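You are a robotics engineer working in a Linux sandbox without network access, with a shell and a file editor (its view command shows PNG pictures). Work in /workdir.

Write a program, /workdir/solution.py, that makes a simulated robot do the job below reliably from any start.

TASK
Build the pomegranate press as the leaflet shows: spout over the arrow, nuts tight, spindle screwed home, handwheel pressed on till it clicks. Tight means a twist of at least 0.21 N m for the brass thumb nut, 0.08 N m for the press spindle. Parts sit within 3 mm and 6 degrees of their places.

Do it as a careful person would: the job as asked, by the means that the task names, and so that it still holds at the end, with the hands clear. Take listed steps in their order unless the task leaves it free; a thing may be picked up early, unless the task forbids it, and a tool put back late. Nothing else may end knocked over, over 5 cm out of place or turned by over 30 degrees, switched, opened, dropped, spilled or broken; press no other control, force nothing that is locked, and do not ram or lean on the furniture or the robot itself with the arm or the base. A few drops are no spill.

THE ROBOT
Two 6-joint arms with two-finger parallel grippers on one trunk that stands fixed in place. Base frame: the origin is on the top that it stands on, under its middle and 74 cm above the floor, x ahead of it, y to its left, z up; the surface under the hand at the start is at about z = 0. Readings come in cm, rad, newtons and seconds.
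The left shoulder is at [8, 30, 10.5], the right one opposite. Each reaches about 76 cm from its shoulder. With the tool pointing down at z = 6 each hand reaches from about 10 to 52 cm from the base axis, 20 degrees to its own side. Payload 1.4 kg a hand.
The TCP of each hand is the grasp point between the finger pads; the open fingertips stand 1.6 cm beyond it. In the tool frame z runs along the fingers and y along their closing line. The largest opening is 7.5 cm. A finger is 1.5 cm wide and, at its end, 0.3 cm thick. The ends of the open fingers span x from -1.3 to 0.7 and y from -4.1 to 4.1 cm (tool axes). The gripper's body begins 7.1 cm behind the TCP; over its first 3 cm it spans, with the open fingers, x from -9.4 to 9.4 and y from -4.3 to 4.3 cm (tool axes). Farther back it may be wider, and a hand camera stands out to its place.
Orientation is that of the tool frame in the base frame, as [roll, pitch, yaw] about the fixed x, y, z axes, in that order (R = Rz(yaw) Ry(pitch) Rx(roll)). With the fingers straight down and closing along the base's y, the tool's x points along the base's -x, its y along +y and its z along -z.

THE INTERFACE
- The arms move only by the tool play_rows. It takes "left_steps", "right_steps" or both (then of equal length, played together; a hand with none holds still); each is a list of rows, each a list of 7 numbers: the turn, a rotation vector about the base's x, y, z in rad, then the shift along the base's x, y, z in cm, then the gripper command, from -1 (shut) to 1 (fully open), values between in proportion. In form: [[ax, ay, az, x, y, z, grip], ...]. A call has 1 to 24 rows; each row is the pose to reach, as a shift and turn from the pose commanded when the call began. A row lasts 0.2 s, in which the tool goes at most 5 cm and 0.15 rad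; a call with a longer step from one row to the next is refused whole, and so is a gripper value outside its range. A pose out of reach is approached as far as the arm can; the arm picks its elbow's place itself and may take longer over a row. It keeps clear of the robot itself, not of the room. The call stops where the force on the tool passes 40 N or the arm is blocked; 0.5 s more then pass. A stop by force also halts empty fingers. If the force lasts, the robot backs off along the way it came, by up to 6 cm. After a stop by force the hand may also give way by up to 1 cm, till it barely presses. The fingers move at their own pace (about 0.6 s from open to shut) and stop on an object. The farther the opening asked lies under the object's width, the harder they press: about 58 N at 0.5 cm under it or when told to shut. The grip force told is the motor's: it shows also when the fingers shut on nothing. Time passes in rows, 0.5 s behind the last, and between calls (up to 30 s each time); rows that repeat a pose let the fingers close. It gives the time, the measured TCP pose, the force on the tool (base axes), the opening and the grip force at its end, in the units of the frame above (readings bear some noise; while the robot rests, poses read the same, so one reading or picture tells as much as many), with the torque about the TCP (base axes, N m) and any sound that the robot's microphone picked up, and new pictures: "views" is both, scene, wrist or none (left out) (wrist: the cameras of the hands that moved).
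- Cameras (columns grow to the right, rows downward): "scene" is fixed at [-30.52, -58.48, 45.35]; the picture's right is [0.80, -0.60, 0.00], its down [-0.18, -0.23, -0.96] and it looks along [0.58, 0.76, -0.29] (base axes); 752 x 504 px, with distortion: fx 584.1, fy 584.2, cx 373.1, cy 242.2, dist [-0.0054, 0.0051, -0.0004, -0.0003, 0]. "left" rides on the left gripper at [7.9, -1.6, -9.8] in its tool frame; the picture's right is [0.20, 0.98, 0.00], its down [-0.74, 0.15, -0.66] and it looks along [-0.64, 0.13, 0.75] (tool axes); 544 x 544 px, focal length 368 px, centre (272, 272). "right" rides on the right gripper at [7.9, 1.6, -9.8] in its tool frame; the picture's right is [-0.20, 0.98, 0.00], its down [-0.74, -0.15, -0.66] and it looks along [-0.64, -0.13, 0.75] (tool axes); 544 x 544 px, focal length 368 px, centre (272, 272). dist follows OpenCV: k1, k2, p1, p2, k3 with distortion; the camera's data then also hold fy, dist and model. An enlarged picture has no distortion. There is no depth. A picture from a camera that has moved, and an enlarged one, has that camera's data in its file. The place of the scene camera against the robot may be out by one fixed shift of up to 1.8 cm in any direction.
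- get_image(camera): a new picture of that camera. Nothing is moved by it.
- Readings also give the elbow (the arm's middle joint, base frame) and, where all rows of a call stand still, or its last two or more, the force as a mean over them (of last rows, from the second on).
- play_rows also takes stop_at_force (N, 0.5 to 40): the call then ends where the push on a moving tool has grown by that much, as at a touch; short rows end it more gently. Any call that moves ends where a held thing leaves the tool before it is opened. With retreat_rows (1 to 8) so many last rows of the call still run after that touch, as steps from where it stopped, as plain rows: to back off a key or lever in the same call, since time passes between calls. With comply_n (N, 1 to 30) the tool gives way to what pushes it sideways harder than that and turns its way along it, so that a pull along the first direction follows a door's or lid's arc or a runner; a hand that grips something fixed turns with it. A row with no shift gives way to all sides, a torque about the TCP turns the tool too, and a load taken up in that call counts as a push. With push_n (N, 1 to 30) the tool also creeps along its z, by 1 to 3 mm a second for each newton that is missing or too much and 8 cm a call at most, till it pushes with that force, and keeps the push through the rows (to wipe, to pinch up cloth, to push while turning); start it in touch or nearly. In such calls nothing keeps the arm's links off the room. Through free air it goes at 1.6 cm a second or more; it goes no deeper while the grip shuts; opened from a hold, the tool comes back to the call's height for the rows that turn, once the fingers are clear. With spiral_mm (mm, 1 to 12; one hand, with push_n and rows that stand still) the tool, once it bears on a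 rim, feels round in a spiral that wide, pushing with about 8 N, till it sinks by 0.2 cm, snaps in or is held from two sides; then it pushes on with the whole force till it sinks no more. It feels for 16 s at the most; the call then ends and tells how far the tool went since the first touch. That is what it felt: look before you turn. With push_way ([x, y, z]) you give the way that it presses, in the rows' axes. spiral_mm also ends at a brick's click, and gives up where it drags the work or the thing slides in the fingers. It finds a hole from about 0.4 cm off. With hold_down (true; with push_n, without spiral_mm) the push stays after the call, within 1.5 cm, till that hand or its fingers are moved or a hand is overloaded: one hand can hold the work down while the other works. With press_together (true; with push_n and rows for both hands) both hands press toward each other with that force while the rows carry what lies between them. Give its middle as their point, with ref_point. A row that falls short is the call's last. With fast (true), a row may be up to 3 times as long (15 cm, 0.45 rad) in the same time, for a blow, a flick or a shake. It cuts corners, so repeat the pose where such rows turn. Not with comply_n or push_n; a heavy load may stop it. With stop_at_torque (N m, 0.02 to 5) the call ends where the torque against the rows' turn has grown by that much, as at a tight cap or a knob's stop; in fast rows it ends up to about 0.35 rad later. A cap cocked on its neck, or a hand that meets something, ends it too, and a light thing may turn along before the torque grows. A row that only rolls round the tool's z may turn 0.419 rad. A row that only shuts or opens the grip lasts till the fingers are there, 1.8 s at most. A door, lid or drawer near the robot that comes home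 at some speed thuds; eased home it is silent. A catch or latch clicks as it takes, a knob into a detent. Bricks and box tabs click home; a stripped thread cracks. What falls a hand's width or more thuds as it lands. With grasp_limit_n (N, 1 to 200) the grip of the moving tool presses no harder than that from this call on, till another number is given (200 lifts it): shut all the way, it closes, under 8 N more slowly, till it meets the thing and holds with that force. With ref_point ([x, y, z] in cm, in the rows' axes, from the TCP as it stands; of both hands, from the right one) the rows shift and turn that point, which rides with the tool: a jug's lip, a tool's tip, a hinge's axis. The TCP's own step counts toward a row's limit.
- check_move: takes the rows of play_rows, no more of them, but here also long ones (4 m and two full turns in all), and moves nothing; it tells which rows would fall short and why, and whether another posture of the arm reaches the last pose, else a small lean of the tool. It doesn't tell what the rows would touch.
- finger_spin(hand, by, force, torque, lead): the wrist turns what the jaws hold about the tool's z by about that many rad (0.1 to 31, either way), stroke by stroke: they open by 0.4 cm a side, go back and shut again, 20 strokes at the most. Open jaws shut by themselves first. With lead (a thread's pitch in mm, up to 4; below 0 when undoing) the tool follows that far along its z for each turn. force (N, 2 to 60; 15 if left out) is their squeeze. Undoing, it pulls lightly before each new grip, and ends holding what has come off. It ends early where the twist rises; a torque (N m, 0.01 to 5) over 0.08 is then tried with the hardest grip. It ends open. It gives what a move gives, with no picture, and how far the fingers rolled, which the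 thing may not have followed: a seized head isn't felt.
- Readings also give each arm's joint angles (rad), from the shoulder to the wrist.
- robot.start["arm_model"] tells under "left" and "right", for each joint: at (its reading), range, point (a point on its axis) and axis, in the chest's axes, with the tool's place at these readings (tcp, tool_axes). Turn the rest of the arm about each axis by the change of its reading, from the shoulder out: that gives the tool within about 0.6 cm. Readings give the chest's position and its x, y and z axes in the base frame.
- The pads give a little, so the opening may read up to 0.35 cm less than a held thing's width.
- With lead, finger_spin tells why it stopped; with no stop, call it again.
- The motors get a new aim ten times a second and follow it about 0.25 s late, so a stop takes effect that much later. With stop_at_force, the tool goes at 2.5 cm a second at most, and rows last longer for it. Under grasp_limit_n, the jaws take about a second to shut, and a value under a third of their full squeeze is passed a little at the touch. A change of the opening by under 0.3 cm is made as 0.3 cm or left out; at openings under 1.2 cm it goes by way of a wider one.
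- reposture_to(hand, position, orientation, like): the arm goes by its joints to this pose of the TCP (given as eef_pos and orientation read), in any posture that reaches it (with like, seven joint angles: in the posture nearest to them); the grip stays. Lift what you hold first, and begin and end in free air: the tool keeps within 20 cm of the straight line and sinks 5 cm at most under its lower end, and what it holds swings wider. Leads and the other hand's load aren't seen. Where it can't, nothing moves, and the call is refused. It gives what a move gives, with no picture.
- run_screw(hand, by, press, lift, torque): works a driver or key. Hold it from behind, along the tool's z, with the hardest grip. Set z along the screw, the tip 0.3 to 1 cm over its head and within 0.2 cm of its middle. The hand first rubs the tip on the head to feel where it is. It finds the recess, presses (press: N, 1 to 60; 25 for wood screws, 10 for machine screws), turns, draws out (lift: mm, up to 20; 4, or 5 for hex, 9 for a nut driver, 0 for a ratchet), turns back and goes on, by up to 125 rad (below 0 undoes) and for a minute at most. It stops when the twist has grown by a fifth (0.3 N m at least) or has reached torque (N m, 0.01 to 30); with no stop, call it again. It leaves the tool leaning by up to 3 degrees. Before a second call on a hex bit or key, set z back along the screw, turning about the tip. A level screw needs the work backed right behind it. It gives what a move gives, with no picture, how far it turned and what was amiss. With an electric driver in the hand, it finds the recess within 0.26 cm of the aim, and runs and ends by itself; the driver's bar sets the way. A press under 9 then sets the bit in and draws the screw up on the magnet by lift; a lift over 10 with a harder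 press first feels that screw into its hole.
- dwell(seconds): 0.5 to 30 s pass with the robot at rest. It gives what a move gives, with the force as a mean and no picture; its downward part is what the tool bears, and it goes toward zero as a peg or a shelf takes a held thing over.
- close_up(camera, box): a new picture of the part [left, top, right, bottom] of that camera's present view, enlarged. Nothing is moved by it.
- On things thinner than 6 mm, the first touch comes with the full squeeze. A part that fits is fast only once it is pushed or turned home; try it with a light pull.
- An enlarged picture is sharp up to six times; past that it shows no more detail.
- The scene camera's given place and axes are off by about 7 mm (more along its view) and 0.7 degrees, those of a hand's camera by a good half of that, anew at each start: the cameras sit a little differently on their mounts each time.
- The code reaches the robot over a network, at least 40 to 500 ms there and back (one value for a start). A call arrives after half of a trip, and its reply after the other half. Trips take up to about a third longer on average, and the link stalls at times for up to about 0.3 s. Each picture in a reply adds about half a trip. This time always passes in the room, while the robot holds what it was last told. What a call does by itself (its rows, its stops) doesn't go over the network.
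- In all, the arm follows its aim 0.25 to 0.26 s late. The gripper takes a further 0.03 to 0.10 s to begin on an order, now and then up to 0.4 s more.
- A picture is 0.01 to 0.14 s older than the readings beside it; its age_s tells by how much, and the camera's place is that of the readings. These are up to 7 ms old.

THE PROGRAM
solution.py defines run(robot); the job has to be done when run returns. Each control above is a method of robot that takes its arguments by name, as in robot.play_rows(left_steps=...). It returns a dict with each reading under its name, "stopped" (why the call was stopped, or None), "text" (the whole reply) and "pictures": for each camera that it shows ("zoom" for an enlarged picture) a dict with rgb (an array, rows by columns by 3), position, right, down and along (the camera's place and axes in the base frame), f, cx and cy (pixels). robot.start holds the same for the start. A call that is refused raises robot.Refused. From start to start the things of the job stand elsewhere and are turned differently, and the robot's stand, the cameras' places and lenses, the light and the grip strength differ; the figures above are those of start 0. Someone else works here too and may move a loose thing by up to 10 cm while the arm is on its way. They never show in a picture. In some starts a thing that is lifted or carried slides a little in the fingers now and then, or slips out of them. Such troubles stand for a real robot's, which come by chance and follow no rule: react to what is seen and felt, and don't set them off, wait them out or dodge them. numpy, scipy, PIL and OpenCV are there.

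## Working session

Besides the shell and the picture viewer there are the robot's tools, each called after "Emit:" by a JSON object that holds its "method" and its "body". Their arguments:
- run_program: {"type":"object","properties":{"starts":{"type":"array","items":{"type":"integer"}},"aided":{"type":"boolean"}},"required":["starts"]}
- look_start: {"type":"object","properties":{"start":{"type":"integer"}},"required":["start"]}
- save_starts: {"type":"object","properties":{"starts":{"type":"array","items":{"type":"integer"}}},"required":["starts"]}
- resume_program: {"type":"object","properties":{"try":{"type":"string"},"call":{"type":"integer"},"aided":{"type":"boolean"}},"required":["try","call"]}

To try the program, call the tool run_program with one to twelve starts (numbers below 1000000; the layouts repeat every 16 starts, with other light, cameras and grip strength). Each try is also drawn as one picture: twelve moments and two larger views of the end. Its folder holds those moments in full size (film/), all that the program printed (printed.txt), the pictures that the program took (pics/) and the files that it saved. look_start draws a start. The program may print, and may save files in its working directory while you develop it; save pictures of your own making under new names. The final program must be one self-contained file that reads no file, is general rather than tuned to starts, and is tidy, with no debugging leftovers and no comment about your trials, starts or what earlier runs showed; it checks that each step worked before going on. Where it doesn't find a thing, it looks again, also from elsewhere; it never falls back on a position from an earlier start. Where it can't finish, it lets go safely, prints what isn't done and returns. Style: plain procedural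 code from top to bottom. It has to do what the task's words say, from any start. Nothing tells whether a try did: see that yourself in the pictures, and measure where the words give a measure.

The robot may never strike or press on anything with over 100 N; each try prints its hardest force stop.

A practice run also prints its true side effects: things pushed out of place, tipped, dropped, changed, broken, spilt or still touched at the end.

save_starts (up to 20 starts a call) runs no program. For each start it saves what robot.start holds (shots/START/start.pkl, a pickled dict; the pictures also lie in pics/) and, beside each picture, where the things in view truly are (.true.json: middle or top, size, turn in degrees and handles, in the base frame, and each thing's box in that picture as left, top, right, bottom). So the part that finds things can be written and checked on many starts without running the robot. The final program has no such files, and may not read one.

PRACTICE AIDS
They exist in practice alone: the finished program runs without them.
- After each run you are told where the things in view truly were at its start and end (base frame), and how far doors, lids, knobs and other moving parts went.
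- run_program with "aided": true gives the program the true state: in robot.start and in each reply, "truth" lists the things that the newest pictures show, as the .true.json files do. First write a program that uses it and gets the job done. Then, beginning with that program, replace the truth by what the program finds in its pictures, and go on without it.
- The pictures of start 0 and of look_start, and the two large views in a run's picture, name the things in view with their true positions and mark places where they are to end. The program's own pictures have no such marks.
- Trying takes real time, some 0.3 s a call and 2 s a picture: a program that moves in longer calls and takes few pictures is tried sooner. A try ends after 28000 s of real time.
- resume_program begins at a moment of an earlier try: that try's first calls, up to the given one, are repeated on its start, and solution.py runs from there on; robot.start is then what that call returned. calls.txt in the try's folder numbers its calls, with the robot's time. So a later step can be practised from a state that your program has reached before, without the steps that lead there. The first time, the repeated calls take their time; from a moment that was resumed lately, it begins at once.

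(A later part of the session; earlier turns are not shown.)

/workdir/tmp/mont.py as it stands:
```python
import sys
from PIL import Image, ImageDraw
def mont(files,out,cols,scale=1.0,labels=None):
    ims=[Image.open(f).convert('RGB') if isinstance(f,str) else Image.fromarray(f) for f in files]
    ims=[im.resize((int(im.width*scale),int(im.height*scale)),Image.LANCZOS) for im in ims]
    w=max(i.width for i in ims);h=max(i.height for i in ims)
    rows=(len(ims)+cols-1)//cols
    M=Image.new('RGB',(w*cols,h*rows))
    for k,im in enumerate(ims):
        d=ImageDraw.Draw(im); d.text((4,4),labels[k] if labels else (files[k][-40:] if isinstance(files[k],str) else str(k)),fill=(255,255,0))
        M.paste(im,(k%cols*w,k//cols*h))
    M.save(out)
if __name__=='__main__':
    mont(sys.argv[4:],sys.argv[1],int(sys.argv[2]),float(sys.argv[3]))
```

View /workdir/tmp/a.png

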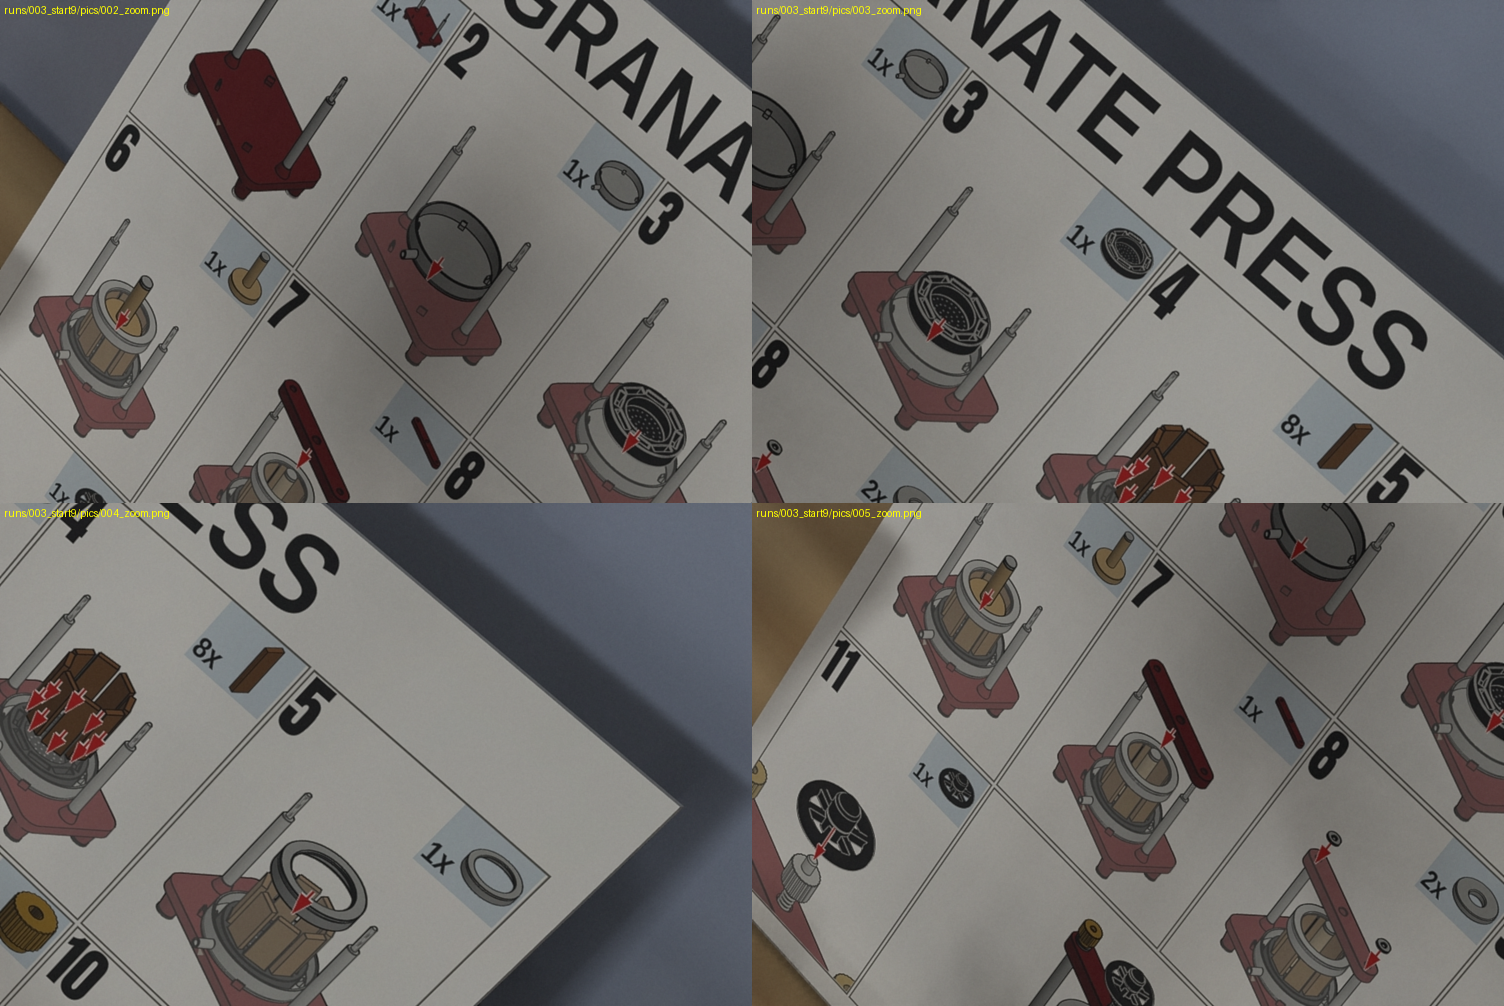

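View /workdir/tmp/b.png

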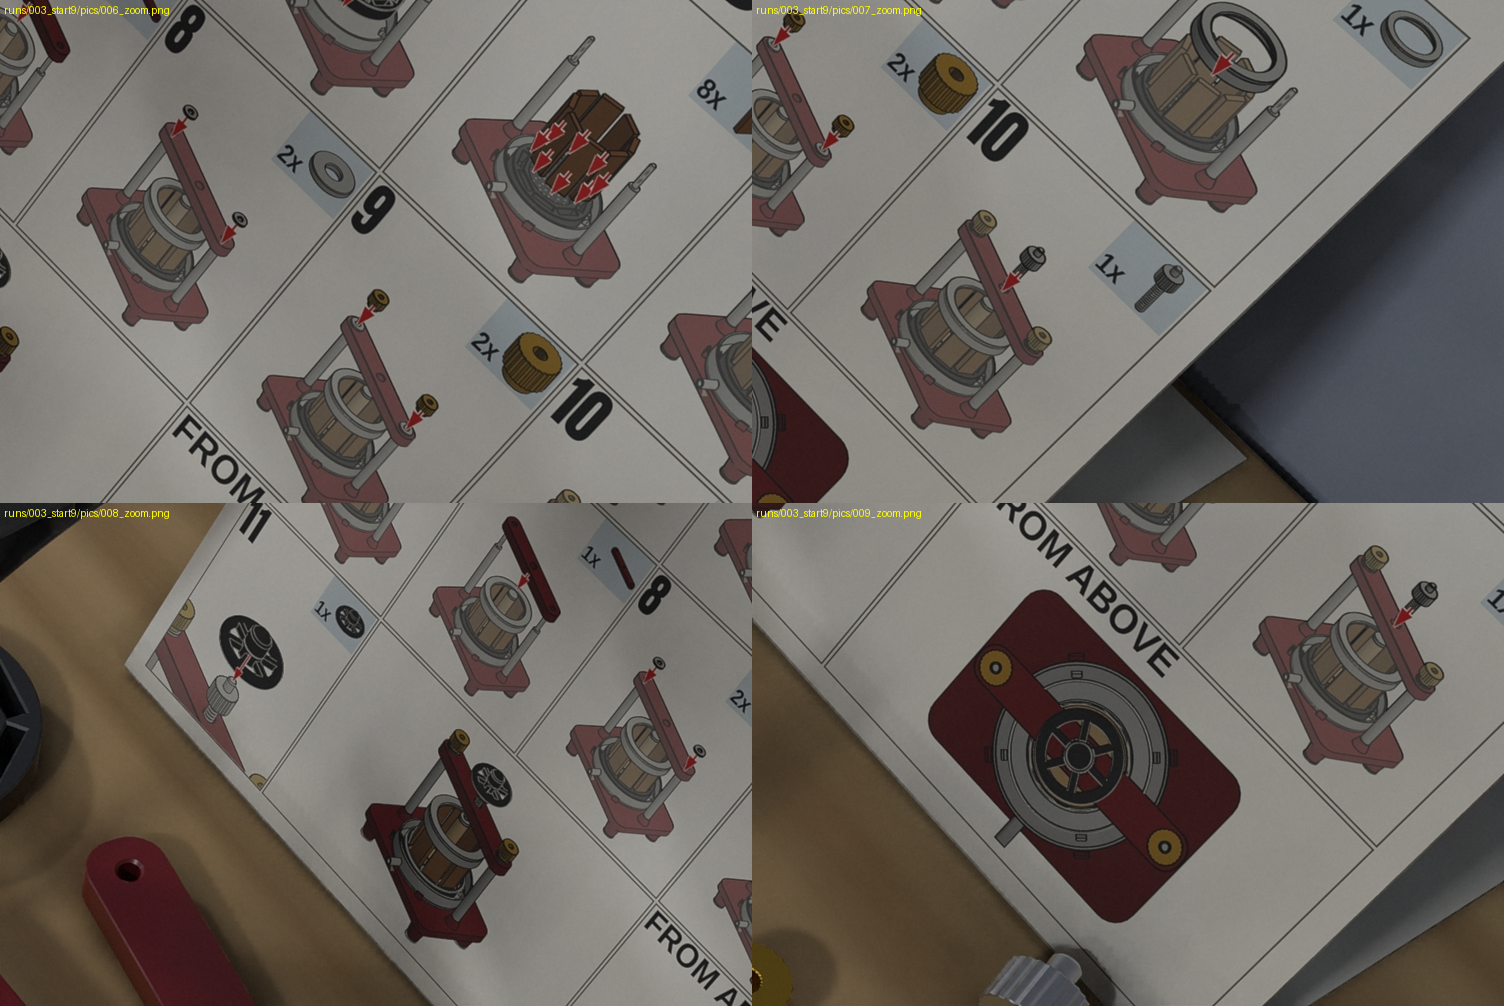

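```bash
cd /workdir; cat > solution.py <<'E'
import numpy as np, json, pickle
def proj(p,X):
    d=np.array(X)-p['position']; z=d@p['along']
    return p['cx']+p['f']*(d@p['right'])/z, p['cy']+p['f']*(d@p['down'])/z, p['f']/z
def run(robot):
    s=robot.start
    T={t['name']:t for t in s['truth']}
    p=s['pictures']['scene']
    cb=np.array(T['crossbar']['centre'])
    rows=[[0,0,0,-0.4*k,0,1.5*k,1] for k in range(1,13)]
    print(robot.check_move(left_steps=rows)['text'])
    r=robot.play_rows(left_steps=rows,views='both')
    print(r['text']); print([t['name'] for t in r['truth']])
    pts=[(T[n]['centre'],w) for n,w in (('juice pan',10),('basket floor',7),('basket hoop',7),('pressing plunger',7),('washer',9),('oak stave',10))]
    pts+= [(cb+[-16,0,8],15),(cb+[-16,-9,14],6),(cb+[10,34,0],8)]
    for X,w in pts:
        u,v,k=proj(p,X); h=max(w*k,42)
        try:
            r=robot.close_up(camera='scene',box=[int(max(0,u-h*1.2)),int(max(0,v-h)),int(min(752,u+h*1.2)),int(min(504,v+h))])
            print(X,[(t['name'],t['centre'],t['size'],t['yaw'],t['tilt']) for t in r['truth'] if t['name']!='oak stave'])
        except robot.Refused as e: print(e)
E
```

```text
(no output)
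```

Emit:
{"method": "run_program", "body": {"starts": [10,8], "aided": true}}

```text
start 10: the program ran to its end; ended at 7 s after 11 calls; force stops 0; side effects: none; picture: runs/004_start10/film.png
truly, at the start (base frame, cm): juice pan middle [24.1, 29.4, 1.1], turned -4.0 degrees; basket floor middle [43.0, 28.2, 0.9], turned -101.0 degrees; oak stave middle [21.7, -8.8, 4.3], turned -89.0 degrees; oak stave middle [21.8, -13.3, 4.3], turned -89.0 degrees; oak stave middle [21.8, -17.8, 4.3], turned -89.0 degrees; oak stave middle [21.9, -22.3, 4.3], turned -89.0 degrees; oak stave middle [26.5, -8.8, 4.3], turned -89.0 degrees; oak stave middle [26.6, -13.3, 4.3], turned -89.0 degrees; oak stave middle [26.6, -17.8, 4.3], turned -89.0 degrees; oak stave middle [26.7, -22.3, 4.3], turned -89.0 degrees; basket hoop middle [43.8, -12.3, 0.9], turned 175.0 degrees; pressing plunger middle [41.8, 46.0, 4.2], turned -131.0 degrees; crossbar middle [44.0, 8.8, 0.8], turned -76.0 degrees; washer middle [44.3, -25.4, 2.7], turned -72.0 degrees; washer middle [45.6, -29.2, 2.7], turned -72.0 degrees; brass thumb nut middle [12.9, -14.4, 1.0], turned -107.0 degrees
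truly, at the end (base frame, cm): juice pan middle [24.1, 29.4, 1.1], turned -4.0 degrees; basket floor middle [43.0, 28.2, 0.9], turned -101.0 degrees; oak stave middle [21.7, -8.8, 4.3], turned -89.0 degrees; oak stave middle [21.8, -13.3, 4.3], turned -89.0 degrees; oak stave middle [21.8, -17.8, 4.3], turned -89.0 degrees; oak stave middle [21.9, -22.3, 4.3], turned -89.0 degrees; oak stave middle [26.5, -8.8, 4.3], turned -89.0 degrees; oak stave middle [26.6, -13.3, 4.3], turned -89.0 degrees; oak stave middle [26.6, -17.8, 4.3], turned -89.0 degrees; oak stave middle [26.7, -22.3, 4.3], turned -89.0 degrees; basket hoop middle [43.8, -12.3, 0.9], turned 175.0 degrees; pressing plunger middle [41.8, 46.0, 4.2], turned -131.0 degrees; crossbar middle [44.0, 8.8, 0.8], turned -76.0 degrees; washer middle [44.3, -25.4, 2.7], turned -72.0 degrees; washer middle [45.6, -29.2, 2.7], turned -72.0 degrees; brass thumb nut middle [12.9, -14.4, 1.0], turned -107.0 degrees
('basket hoop', [43.8, -12.3, 0.9], [11.1, 11.1, 1.8], 175.0, 0), ('pressing plunger', [41.8, 46.0, 4.2], [7.7, 7.7, 8.3], -131.0, 0), ('crossbar', [44.0, 8.8, 0.8], [21.8, 3.4, 1.6], -76.0, 0), ('washer', [44.3, -25.4, 2.7], [2.4, 2.4, 0.3], -72.0, 0), ('washer', [45.6, -29.2, 2.7], [2.4, 2.4, 0.3], -72.0, 0), ('brass thumb nut', [12.9, -14.4, 1.0], [2.8, 2.8, 2.0], -107.0, 0)]
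[26.7, -22.3, 4.3] [('juice pan', [24.1, 29.4, 1.1], [14.0, 16.4, 2.2], -4.0, 0), ('basket floor', [43.0, 28.2, 0.9], [11.4, 11.4, 1.8], -101.0, 0), ('basket hoop', [43.8, -12.3, 0.9], [11.1, 11.1, 1.8], 175.0, 0), ('pressing plunger', [41.8, 46.0, 4.2], [7.7, 7.7, 8.3], -131.0, 0), ('crossbar', [44.0, 8.8, 0.8], [21.8, 3.4, 1.6], -76.0, 0), ('washer', [44.3, -25.4, 2.7], [2.4, 2.4, 0.3], -72.0, 0), ('washer', [45.6, -29.2, 2.7], [2.4, 2.4, 0.3], -72.0, 0), ('brass thumb nut', [12.9, -14.4, 1.0], [2.8, 2.8, 2.0], -107.0, 0)]
[28.   8.8  8.8] [('juice pan', [24.1, 29.4, 1.1], [14.0, 16.4, 2.2], -4.0, 0), ('basket floor', [43.0, 28.2, 0.9], [11.4, 11.4, 1.8], -101.0, 0), ('basket hoop', [43.8, -12.3, 0.9], [11.1, 11.1, 1.8], 175.0, 0), ('pressing plunger', [41.8, 46.0, 4.2], [7.7, 7.7, 8.3], -131.0, 0), ('crossbar', [44.0, 8.8, 0.8], [21.8, 3.4, 1.6], -76.0, 0), ('washer', [44.3, -25.4, 2.7], [2.4, 2.4, 0.3], -72.0, 0), ('washer', [45.6, -29.2, 2.7], [2.4, 2.4, 0.3], -72.0, 0), ('brass thumb nut', [12.9, -14.4, 1.0], [2.8, 2.8, 2.0], -107.0, 0)]
[28.  -0.2 14.8] [('juice pan', [24.1, 29.4, 1.1], [14.0, 16.4, 2.2], -4.0, 0), ('basket floor', [43.0, 28.2, 0.9], [11.4, 11.4, 1.8], -101.0, 0), ('basket hoop', [43.8, -12.3, 0.9], [11.1, 11.1, 1.8], 175.0, 0), ('pressing plunger', [41.8, 46.0, 4.2], [7.7, 7.7, 8.3], -131.0, 0), ('crossbar', [44.0, 8.8, 0.8], [21.8, 3.4, 1.6], -76.0, 0), ('washer', [44.3, -25.4, 2.7], [2.4, 2.4, 0.3], -72.0, 0), ('washer', [45.6, -29.2, 2.7], [2.4, 2.4, 0.3], -72.0, 0), ('brass thumb nut', [12.9, -14.4, 1.0], [2.8, 2.8, 2.0], -107.0, 0)]
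[54.  42.8  0.8] [('juice pan', [24.1, 29.4, 1.1], [14.0, 16.4, 2.2], -4.0, 0), ('basket floor', [43.0, 28.2, 0.9], [11.4, 11.4, 1.8], -101.0, 0), ('basket hoop', [43.8, -12.3, 0.9], [11.1, 11.1, 1.8], 175.0, 0), ('pressing plunger', [41.8, 46.0, 4.2], [7.7, 7.7, 8.3], -131.0, 0), ('crossbar', [44.0, 8.8, 0.8], [21.8, 3.4, 1.6], -76.0, 0), ('washer', [44.3, -25.4, 2.7], [2.4, 2.4, 0.3], -72.0, 0), ('washer', [45.6, -29.2, 2.7], [2.4, 2.4, 0.3], -72.0, 0), ('brass thumb nut', [12.9, -14.4, 1.0], [2.8, 2.8, 2.0], -107.0, 0)]

start 8: the program ran to its end; ended at 6 s after 11 calls; force stops 0; side effects: none; picture: runs/004_start8/film.png
truly, at the start (base frame, cm): juice pan middle [4.2, 64.0, 1.1], turned 158.0 degrees; basket floor middle [38.9, 72.8, 0.9], turned -92.0 degrees; oak stave middle [14.8, 30.3, 4.3], turned -83.0 degrees; oak stave middle [15.3, 25.9, 4.3], turned -83.0 degrees; oak stave middle [19.5, 30.9, 4.3], turned -83.0 degrees; oak stave middle [20.1, 26.4, 4.3], turned -83.0 degrees; oak stave middle [20.6, 22.0, 4.3], turned -83.0 degrees; oak stave middle [21.1, 17.5, 4.3], turned -83.0 degrees; basket hoop middle [33.4, 34.4, 0.9], turned -89.0 degrees; pressing plunger middle [38.0, 87.4, 4.2], turned -30.0 degrees; crossbar middle [39.9, 54.0, 0.8], turned -86.0 degrees; washer middle [36.1, 22.0, 2.7], turned -90.0 degrees; washer middle [36.1, 18.0, 2.7], turned -90.0 degrees; brass thumb nut middle [36.0, 54.7, 1.0], turned -41.0 degrees; brass thumb nut middle [34.5, 12.5, 1.0], turned -37.0 degrees; press spindle middle [52.3, 19.4, 1.2], turned 48.0 degrees
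truly, at the end (base frame, cm): juice pan middle [4.2, 64.0, 1.1], turned 158.0 degrees; basket floor middle [38.9, 72.8, 0.9], turned -92.0 degrees; oak stave middle [14.8, 30.3, 4.3], turned -83.0 degrees; oak stave middle [15.3, 25.9, 4.3], turned -83.0 degrees; oak stave middle [19.5, 30.9, 4.3], turned -83.0 degrees; oak stave middle [20.1, 26.4, 4.3], turned -83.0 degrees; oak stave middle [20.6, 22.0, 4.3], turned -83.0 degrees; oak stave middle [21.1, 17.5, 4.3], turned -83.0 degrees; basket hoop middle [33.4, 34.4, 0.9], turned -89.0 degrees; pressing plunger middle [38.0, 87.4, 4.2], turned -30.0 degrees; crossbar middle [39.9, 54.0, 0.8], turned -86.0 degrees; washer middle [36.1, 22.0, 2.7], turned -90.0 degrees; washer middle [36.1, 18.0, 2.7], turned -90.0 degrees; brass thumb nut middle [36.0, 54.7, 1.0], turned -41.0 degrees; brass thumb nut middle [34.5, 12.5, 1.0], turned -37.0 degrees; press spindle middle [52.3, 19.4, 1.2], turned 48.0 degrees
.0, 80)]
[21.1, 17.5, 4.3] [('juice pan', [4.2, 64.0, 1.1], [14.0, 16.4, 2.2], 158.0, 0), ('basket floor', [38.9, 72.8, 0.9], [11.4, 11.4, 1.8], -92.0, 0), ('basket hoop', [33.4, 34.4, 0.9], [11.1, 11.1, 1.8], -89.0, 0), ('pressing plunger', [38.0, 87.4, 4.2], [7.7, 7.7, 8.3], -30.0, 0), ('crossbar', [39.9, 54.0, 0.8], [21.8, 3.4, 1.6], -86.0, 0), ('washer', [36.1, 22.0, 2.7], [2.4, 2.4, 0.3], -90.0, 0), ('washer', [36.1, 18.0, 2.7], [2.4, 2.4, 0.3], -90.0, 0), ('brass thumb nut', [36.0, 54.7, 1.0], [2.8, 2.8, 2.0], -41.0, 0), ('brass thumb nut', [34.5, 12.5, 1.0], [2.8, 2.8, 2.0], -37.0, 0)]
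[23.9 54.   8.8] [('juice pan', [4.2, 64.0, 1.1], [14.0, 16.4, 2.2], 158.0, 0), ('basket floor', [38.9, 72.8, 0.9], [11.4, 11.4, 1.8], -92.0, 0), ('basket hoop', [33.4, 34.4, 0.9], [11.1, 11.1, 1.8], -89.0, 0), ('pressing plunger', [38.0, 87.4, 4.2], [7.7, 7.7, 8.3], -30.0, 0), ('crossbar', [39.9, 54.0, 0.8], [21.8, 3.4, 1.6], -86.0, 0), ('washer', [36.1, 22.0, 2.7], [2.4, 2.4, 0.3], -90.0, 0), ('washer', [36.1, 18.0, 2.7], [2.4, 2.4, 0.3], -90.0, 0), ('brass thumb nut', [36.0, 54.7, 1.0], [2.8, 2.8, 2.0], -41.0, 0), ('brass thumb nut', [34.5, 12.5, 1.0], [2.8, 2.8, 2.0], -37.0, 0)]
[23.9 45.  14.8] [('juice pan', [4.2, 64.0, 1.1], [14.0, 16.4, 2.2], 158.0, 0), ('basket floor', [38.9, 72.8, 0.9], [11.4, 11.4, 1.8], -92.0, 0), ('basket hoop', [33.4, 34.4, 0.9], [11.1, 11.1, 1.8], -89.0, 0), ('pressing plunger', [38.0, 87.4, 4.2], [7.7, 7.7, 8.3], -30.0, 0), ('crossbar', [39.9, 54.0, 0.8], [21.8, 3.4, 1.6], -86.0, 0), ('washer', [36.1, 22.0, 2.7], [2.4, 2.4, 0.3], -90.0, 0), ('washer', [36.1, 18.0, 2.7], [2.4, 2.4, 0.3], -90.0, 0), ('brass thumb nut', [36.0, 54.7, 1.0], [2.8, 2.8, 2.0], -41.0, 0), ('brass thumb nut', [34.5, 12.5, 1.0], [2.8, 2.8, 2.0], -37.0, 0), ('press spindle', [52.3, 19.4, 1.2], [2.8, 2.8, 7.2], 48.0, 80)]
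[49.9 88.   0.8] [('juice pan', [4.2, 64.0, 1.1], [14.0, 16.4, 2.2], 158.0, 0), ('basket floor', [38.9, 72.8, 0.9], [11.4, 11.4, 1.8], -92.0, 0), ('basket hoop', [33.4, 34.4, 0.9], [11.1, 11.1, 1.8], -89.0, 0), ('pressing plunger', [38.0, 87.4, 4.2], [7.7, 7.7, 8.3], -30.0, 0), ('crossbar', [39.9, 54.0, 0.8], [21.8, 3.4, 1.6], -86.0, 0), ('washer', [36.1, 22.0, 2.7], [2.4, 2.4, 0.3], -90.0, 0), ('washer', [36.1, 18.0, 2.7], [2.4, 2.4, 0.3], -90.0, 0), ('brass thumb nut', [36.0, 54.7, 1.0], [2.8, 2.8, 2.0], -41.0, 0), ('brass thumb nut', [34.5, 12.5, 1.0], [2.8, 2.8, 2.0], -37.0, 0), ('press spindle', [52.3, 19.4, 1.2], [2.8, 2.8, 7.2], 48.0, 80)]
```

```bash
cd /workdir; head -c 2500 runs/004_start10/printed.txt; ls runs/004_start10/pics | tr '\n' ' '; python3 tmp/mont.py tmp/a.png 3 0.85 runs/004_start10/pics/00[2-9]_zoom.png runs/004_start10/pics/010_zoom.png;  python3 tmp/mont.py tmp/b.png 3 0.85 runs/004_start8/pics/00[2-9]_zoom.png runs/004_start8/pics/010_zoom.png
```

```text
left hand would fall short: row 3, 4, 5, 6, 7, 8, 9, 10, 11, 12 (row 3: joint 4 at its end (1 is at the shoulder); short by 0.6 cm and 0.0 rad; no clear posture reaches the last pose from here; it does with the tool turned by [0.0, -0.524, 0.0] rad about the base axes)
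t: 1.7
left_eef_pos: [38.4, 29.51, 14.63]
left_orientation: [-3.133, -0.038, -3.14]
left_force: [2.8, 0.8, -0.4]
left_ft_torque: [0.0, -0.04, -0.02]
left_gripper_width: 7.5
left_grip_force: 0.1
left_joint angles: [0.009, 0.422, 0.0, 1.234, 1.524, 1.562, 0.012]
left_elbow: [18.8, 29.9, 34.62]
left hand out of reach, approached as far as the arm can: row 3 (row 3: joint 4 at its end (1 is at the shoulder); short by 0.6 cm and 0.0 rad)
right_eef_pos: [39.71, -29.52, 11.93]
right_orientation: [3.133, -0.03, 3.14]
right_force: [-0.5, 0.3, 0.0]
right_ft_torque: [0.01, -0.01, -0.01]
right_gripper_width: 7.5
right_grip_force: 0.0
right_joint angles: [0.009, 0.457, 0.0, 1.288, 1.426, 1.562, 0.012]
right_elbow: [19.69, -29.91, 34.21]
left joints allow a turn about the tool's z of: [2.094, -2.094]
chest position: [0.01, 0.0, 10.49]
chest axes: [[1.0, 0.0, 0.0], [0.0, 1.0, 0.0], [0.0, 0.0, 1.0]]
['juice pan', 'basket floor', 'oak stave', 'oak stave', 'oak stave', 'oak stave', 'oak stave', 'oak stave', 'oak stave', 'oak stave', 'basket hoop', 'pressing plunger', 'crossbar', 'washer', 'washer', 'brass thumb nut']
[24.1, 29.4, 1.1] [('juice pan', [24.1, 29.4, 1.1], [14.0, 16.4, 2.2], -4.0, 0), ('basket floor', [43.0, 28.2, 0.9], [11.4, 11.4, 1.8], -101.0, 0), ('basket hoop', [43.8, -12.3, 0.9], [11.1, 11.1, 1.8], 175.0, 0), ('pressing plunger', [41.8, 46.0, 4.2], [7.7, 7.7, 8.3], -131.0, 0), ('crossbar', [44.0, 8.8, 0.8], [21.8, 3.4, 1.6], -76.0, 0), ('washer', [44.3, -25.4, 2.7], [2.4, 2.4, 0.3], -72.0, 0), ('washer', [45.6, -29.2, 2.7], [2.4, 2.4, 0.3], -72.0, 0), ('brass thumb nut', [12.9, -14.4, 1.0], [2.8, 2.8, 2.0], -107.0, 0)]
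[43.0, 28.2, 0.9] [('juice pan', [24.1, 29.4, 1.1], [14.0, 16.4, 2.2], -4.0, 0), ('basket floor', [43.0, 28.2, 0.9], [11.4, 11.4, 1.8], -101.0, 0), ('basket hoop', [43.8, -12.3, 0.9], [11.1, 11.1, 1.8], 175.0, 0), ('pressing plunger', [41.8, 46.0, 4.2], [7.7, 7.7, 8.3], -131.0, 0), ('crossbar', [44.0, 8.8, 0.8], [21.8, 3.4, 1.6], -76.0, 0), ('washer', [44.3, -25.4, 2.7], [2.4, 2.4, 0.3], -72.0, 0), ('washer', [45.6, -29.2, 2.7], [2.4, 2.4, 0.3], -72.0, 0), ('brass thumb nut', [12.9, -14.4, 1.0], [2.8, 2.8, 2.0], -107.0, 0)]
[43.8, -12.3, 0.9] [('juice pan', [24.1, 29.4, 1.1], 000_left.json 000_left.png 000_right.json 000_right.png 000_scene.json 000_scene.png 002_left.json 002_left.png 002_scene.json 002_scene.png 003_zoom.json 003_zoom.png 004_zoom.json 004_zoom.png 005_zoom.json 005_zoom.png 006_zoom.json 006_zoom.png 007_zoom.json 007_zoom.png 008_zoom.json 008_zoom.png 009_zoom.json 009_zoom.png 010_zoom.json 010_zoom.png 011_zoom.json 011_zoom.png 
```

View /workdir/tmp/a.png

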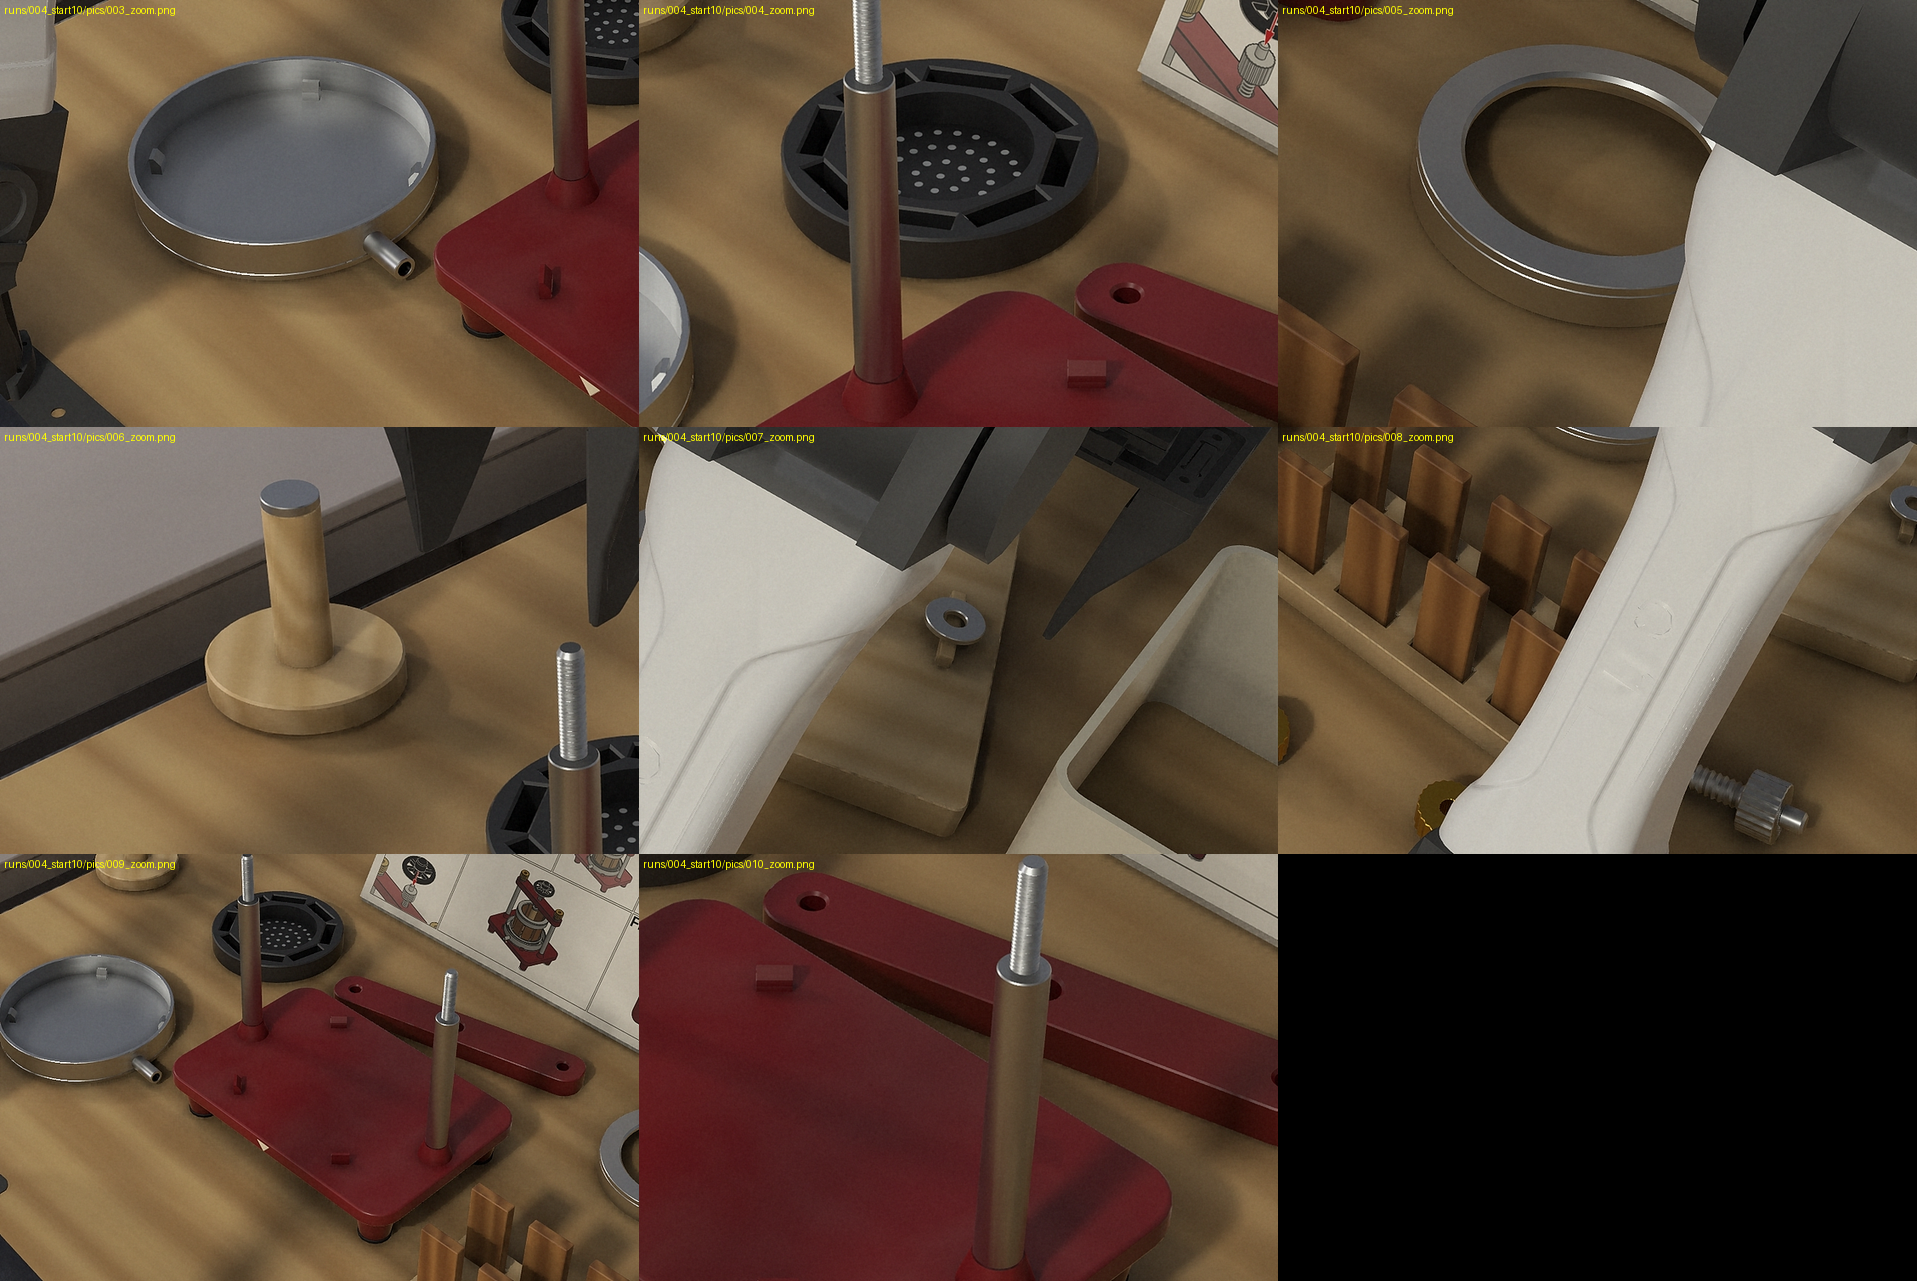

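View /workdir/tmp/b.png

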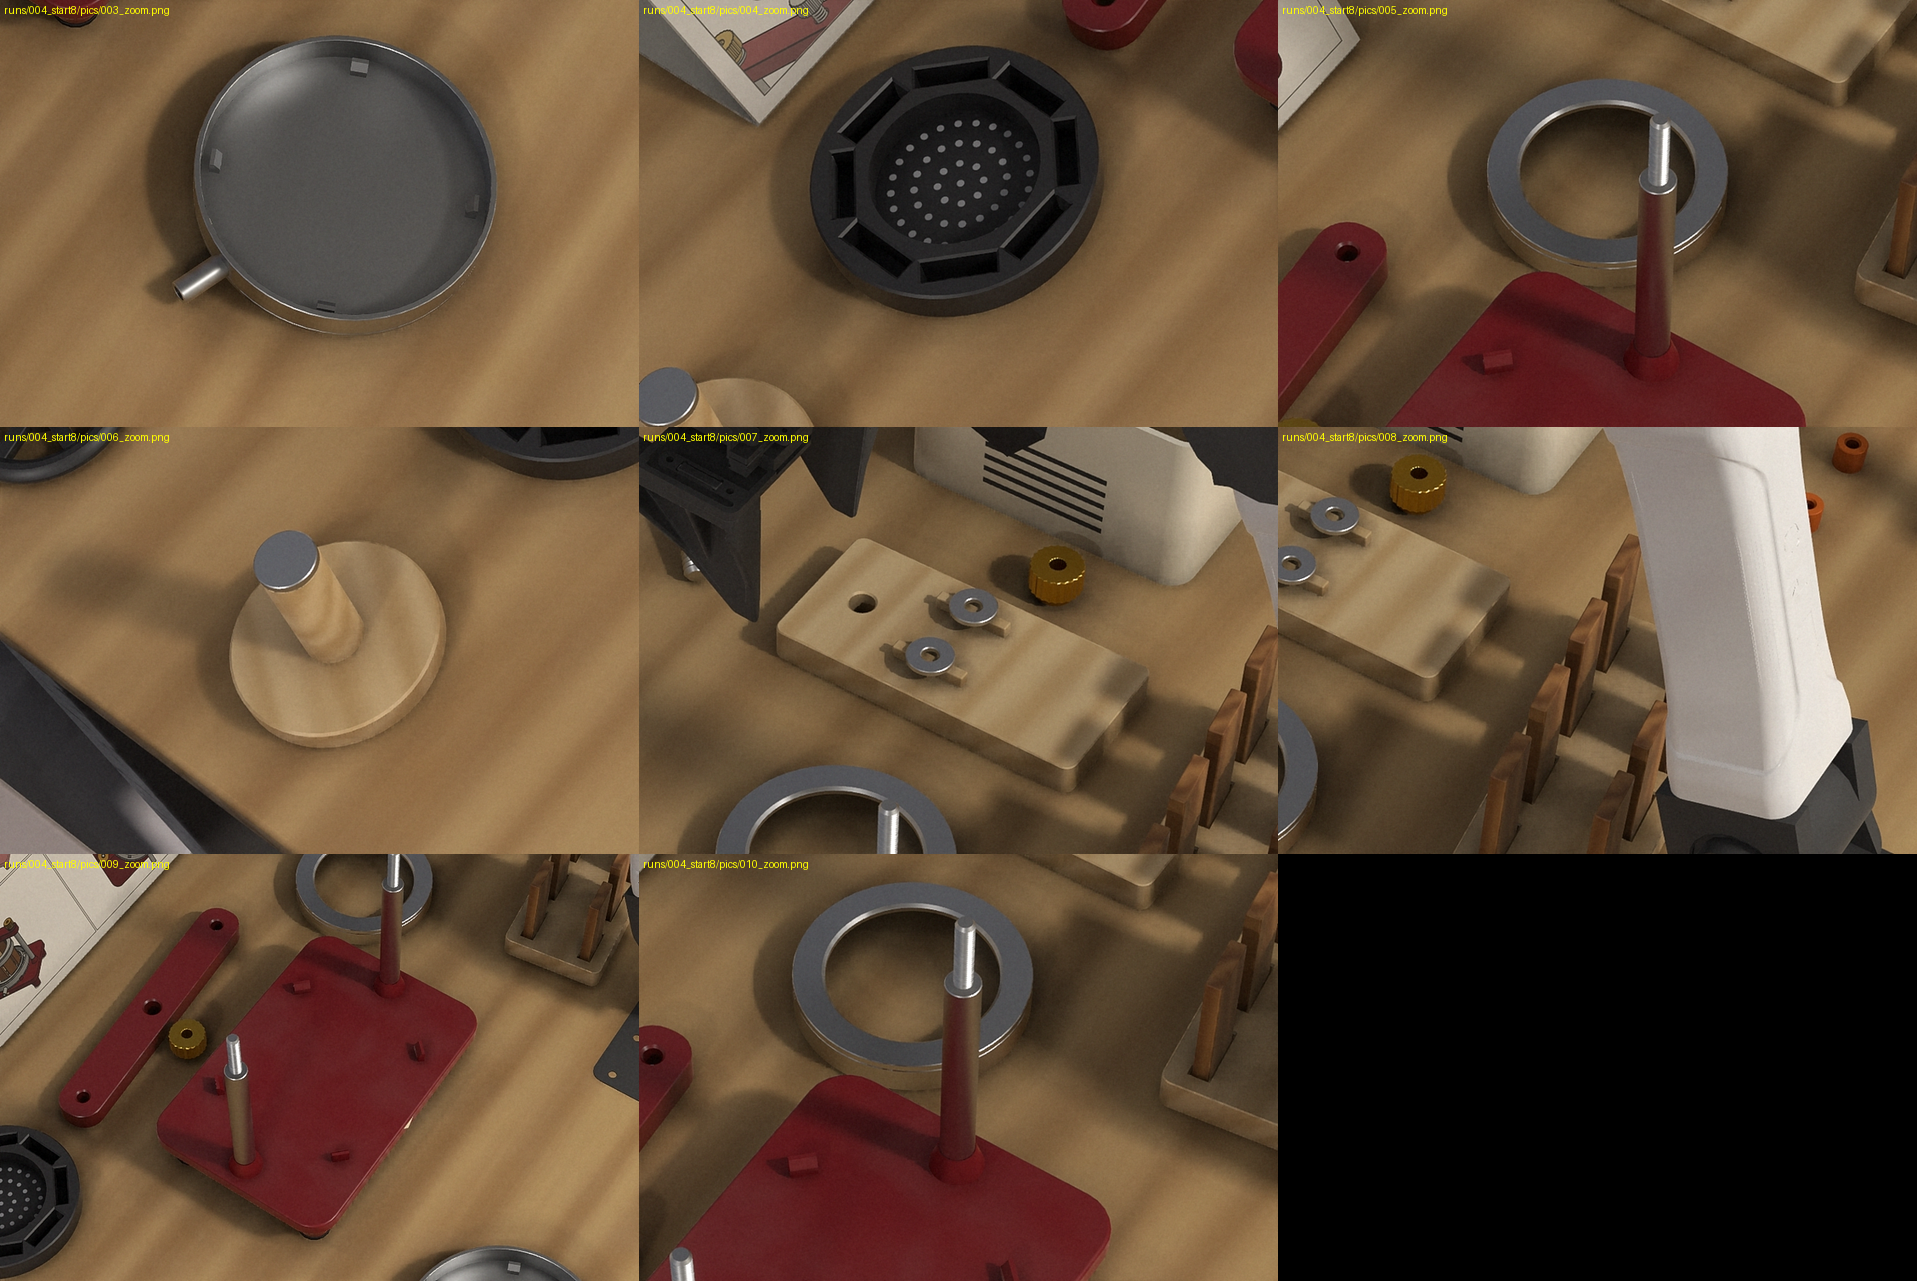

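```bash
cd /workdir
python3 - <<'E'
import pickle,numpy as np
np.set_printoptions(precision=4,suppress=True)
from scipy.spatial.transform import Rotation as Rot
# bring the model to the all-zero-ish reference
for side in ('left','right'):
  out=[]
  for s in range(16):
    st=pickle.load(open(f'shots/{s}/start.pkl','rb')); m=st['arm_model'][side]
    ref=np.array([0,0,0,np.pi/2,np.pi/2,np.pi/2,0])
    T=np.eye(4); pts=[];ax=[]
    for i in range(7):
        if i==2: continue
        p=np.array(m['point'][i]);a=np.array(m['axis'][i]);a/=np.linalg.norm(a)
        pts.append(T[:3,:3]@p+T[:3,3]); ax.append(T[:3,:3]@a)
        R=Rot.from_rotvec(a*(ref[i]-m['at'][i])).as_matrix(); M=np.eye(4);M[:3,:3]=R;M[:3,3]=p-R@p
        T=T@M
    tcp=T[:3,:3]@np.array(m['tcp'])+T[:3,3]
    out.append(np.vstack([pts,ax,tcp,(T[:3,:3]@np.array(m['tool_axes']).T).T]))
    p=st['pictures'][side]; R=Rot.from_euler('xyz',st[side+'_orientation']).as_matrix()
    if s<4: print(side,R.T@(p['position']-st[side+'_eef_pos']),R.T@p['right'],R.T@p['down'],R.T@p['along'])
  out=np.array(out); print(side);print(np.hstack([out.mean(0),out.std(0)]))
E
python3 -c "import cv2,scipy,numpy;print(cv2.__version__,scipy.__version__,numpy.__version__)"; python3 -c "import matplotlib; print('mpl')"; python3 -c "import torch"; which gcc
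```

```text
left [ 7.9499 -1.5619 -9.7596] [0.2038 0.979  0.0004] [-0.7393  0.1542 -0.6555] [-0.6419  0.1333  0.7551]
left [ 7.9696 -1.5017 -9.7275] [0.2034 0.9791 0.0013] [-0.7383  0.1543 -0.6566] [-0.6431  0.1326  0.7543]
left [ 7.9679 -1.6196 -9.7628] [0.2022 0.9794 0.0003] [-0.7385  0.1526 -0.6567] [-0.6432  0.1326  0.7541]
left [ 7.8583 -1.4897 -9.7513] [0.2037 0.979  0.0009] [-0.7385  0.1543 -0.6564] [-0.6427  0.133   0.7544]
left
[[ 6.     30.     -4.09    0.      0.      0.    ]
 [ 8.0001 29.9979  0.      0.      0.0012  0.    ]
 [ 7.9978 29.9969 26.4037  0.0033  0.0025  0.002 ]
 [32.497  29.999  32.4039  0.0039  0.0027  0.0032]
 [36.4485 29.9994 25.0037  0.0032  0.0022  0.0046]
 [32.4966 30.0001 21.4752  0.0034  0.0032  0.0026]
 [ 0.      0.     -1.      0.      0.      0.    ]
 [ 0.      1.      0.      0.0001  0.      0.    ]
 [ 0.      1.      0.      0.0001  0.      0.    ]
 [ 0.      1.      0.      0.0001  0.      0.    ]
 [ 1.     -0.      0.      0.      0.0001  0.0001]
 [-0.      0.      1.      0.0001  0.0001  0.    ]
 [28.0985 29.9995  8.3725  0.0025  0.0039  0.0028]
 [-1.     -0.     -0.      0.      0.0001  0.0001]
 [-0.      1.      0.      0.0001  0.      0.0001]
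 [ 0.     -0.     -1.      0.0001  0.0001  0.    ]]
right [ 7.9132  1.6475 -9.7657] [-0.202   0.9794 -0.0006] [-0.7394 -0.1529 -0.6556] [-0.6423 -0.132   0.755 ]
right [ 7.9333  1.587  -9.8022] [-0.2019  0.9795 -0.0003] [-0.7399 -0.1528 -0.6552] [-0.6416 -0.1319  0.7556]
right [ 7.9273  1.6108 -9.7579] [-0.2029  0.9792  0.0008] [-0.7385 -0.1524 -0.6569] [-0.643  -0.1339  0.7541]
right [ 7.8662  1.6785 -9.7744] [-0.2029  0.9792  0.0013] [-0.7385 -0.1521 -0.6569] [-0.643  -0.1343  0.7539]
right
[[  6.     -30.      -4.09     0.       0.       0.    ]
 [  8.0001 -29.9969  -0.       0.       0.0016   0.    ]
 [  7.998  -29.9964  26.4035   0.0031   0.0033   0.0035]
 [ 32.4967 -29.9973  32.4027   0.0034   0.0026   0.0039]
 [ 36.4478 -30.0005  25.0029   0.0029   0.0029   0.0026]
 [ 32.4983 -29.9993  21.4725   0.0027   0.0034   0.0044]
 [  0.       0.       1.       0.       0.       0.    ]
 [ -0.       1.       0.       0.0001   0.       0.    ]
 [ -0.       1.       0.       0.0001   0.       0.    ]
 [ -0.       1.       0.       0.0001   0.       0.    ]
 [ -1.      -0.       0.       0.       0.0001   0.0001]
 [  0.      -0.      -1.       0.0001   0.       0.    ]
 [ 28.097  -30.0004   8.3714   0.0023   0.0024   0.003 ]
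 [ -1.      -0.       0.       0.       0.0001   0.0001]
 [ -0.       1.      -0.       0.0001   0.       0.0001]
 [  0.      -0.      -1.       0.0001   0.       0.    ]]
4.12.0 1.16.1 2.3.5Traceback (most recent call last):
  File "<string>", line 1, in <module>
    import matplotlib; print('mpl')
    ^^^^^^^^^^^^^^^^^
ModuleNotFoundError: No module named 'matplotlib'
Traceback (most recent call last):
  File "<string>", line 1, in <module>
    import torch
ModuleNotFoundError: No module named 'torch'
which: no gcc in (/usr/local/sbin:/usr/local/bin:/usr/sbin:/usr/bin:/sbin:/bin)
```

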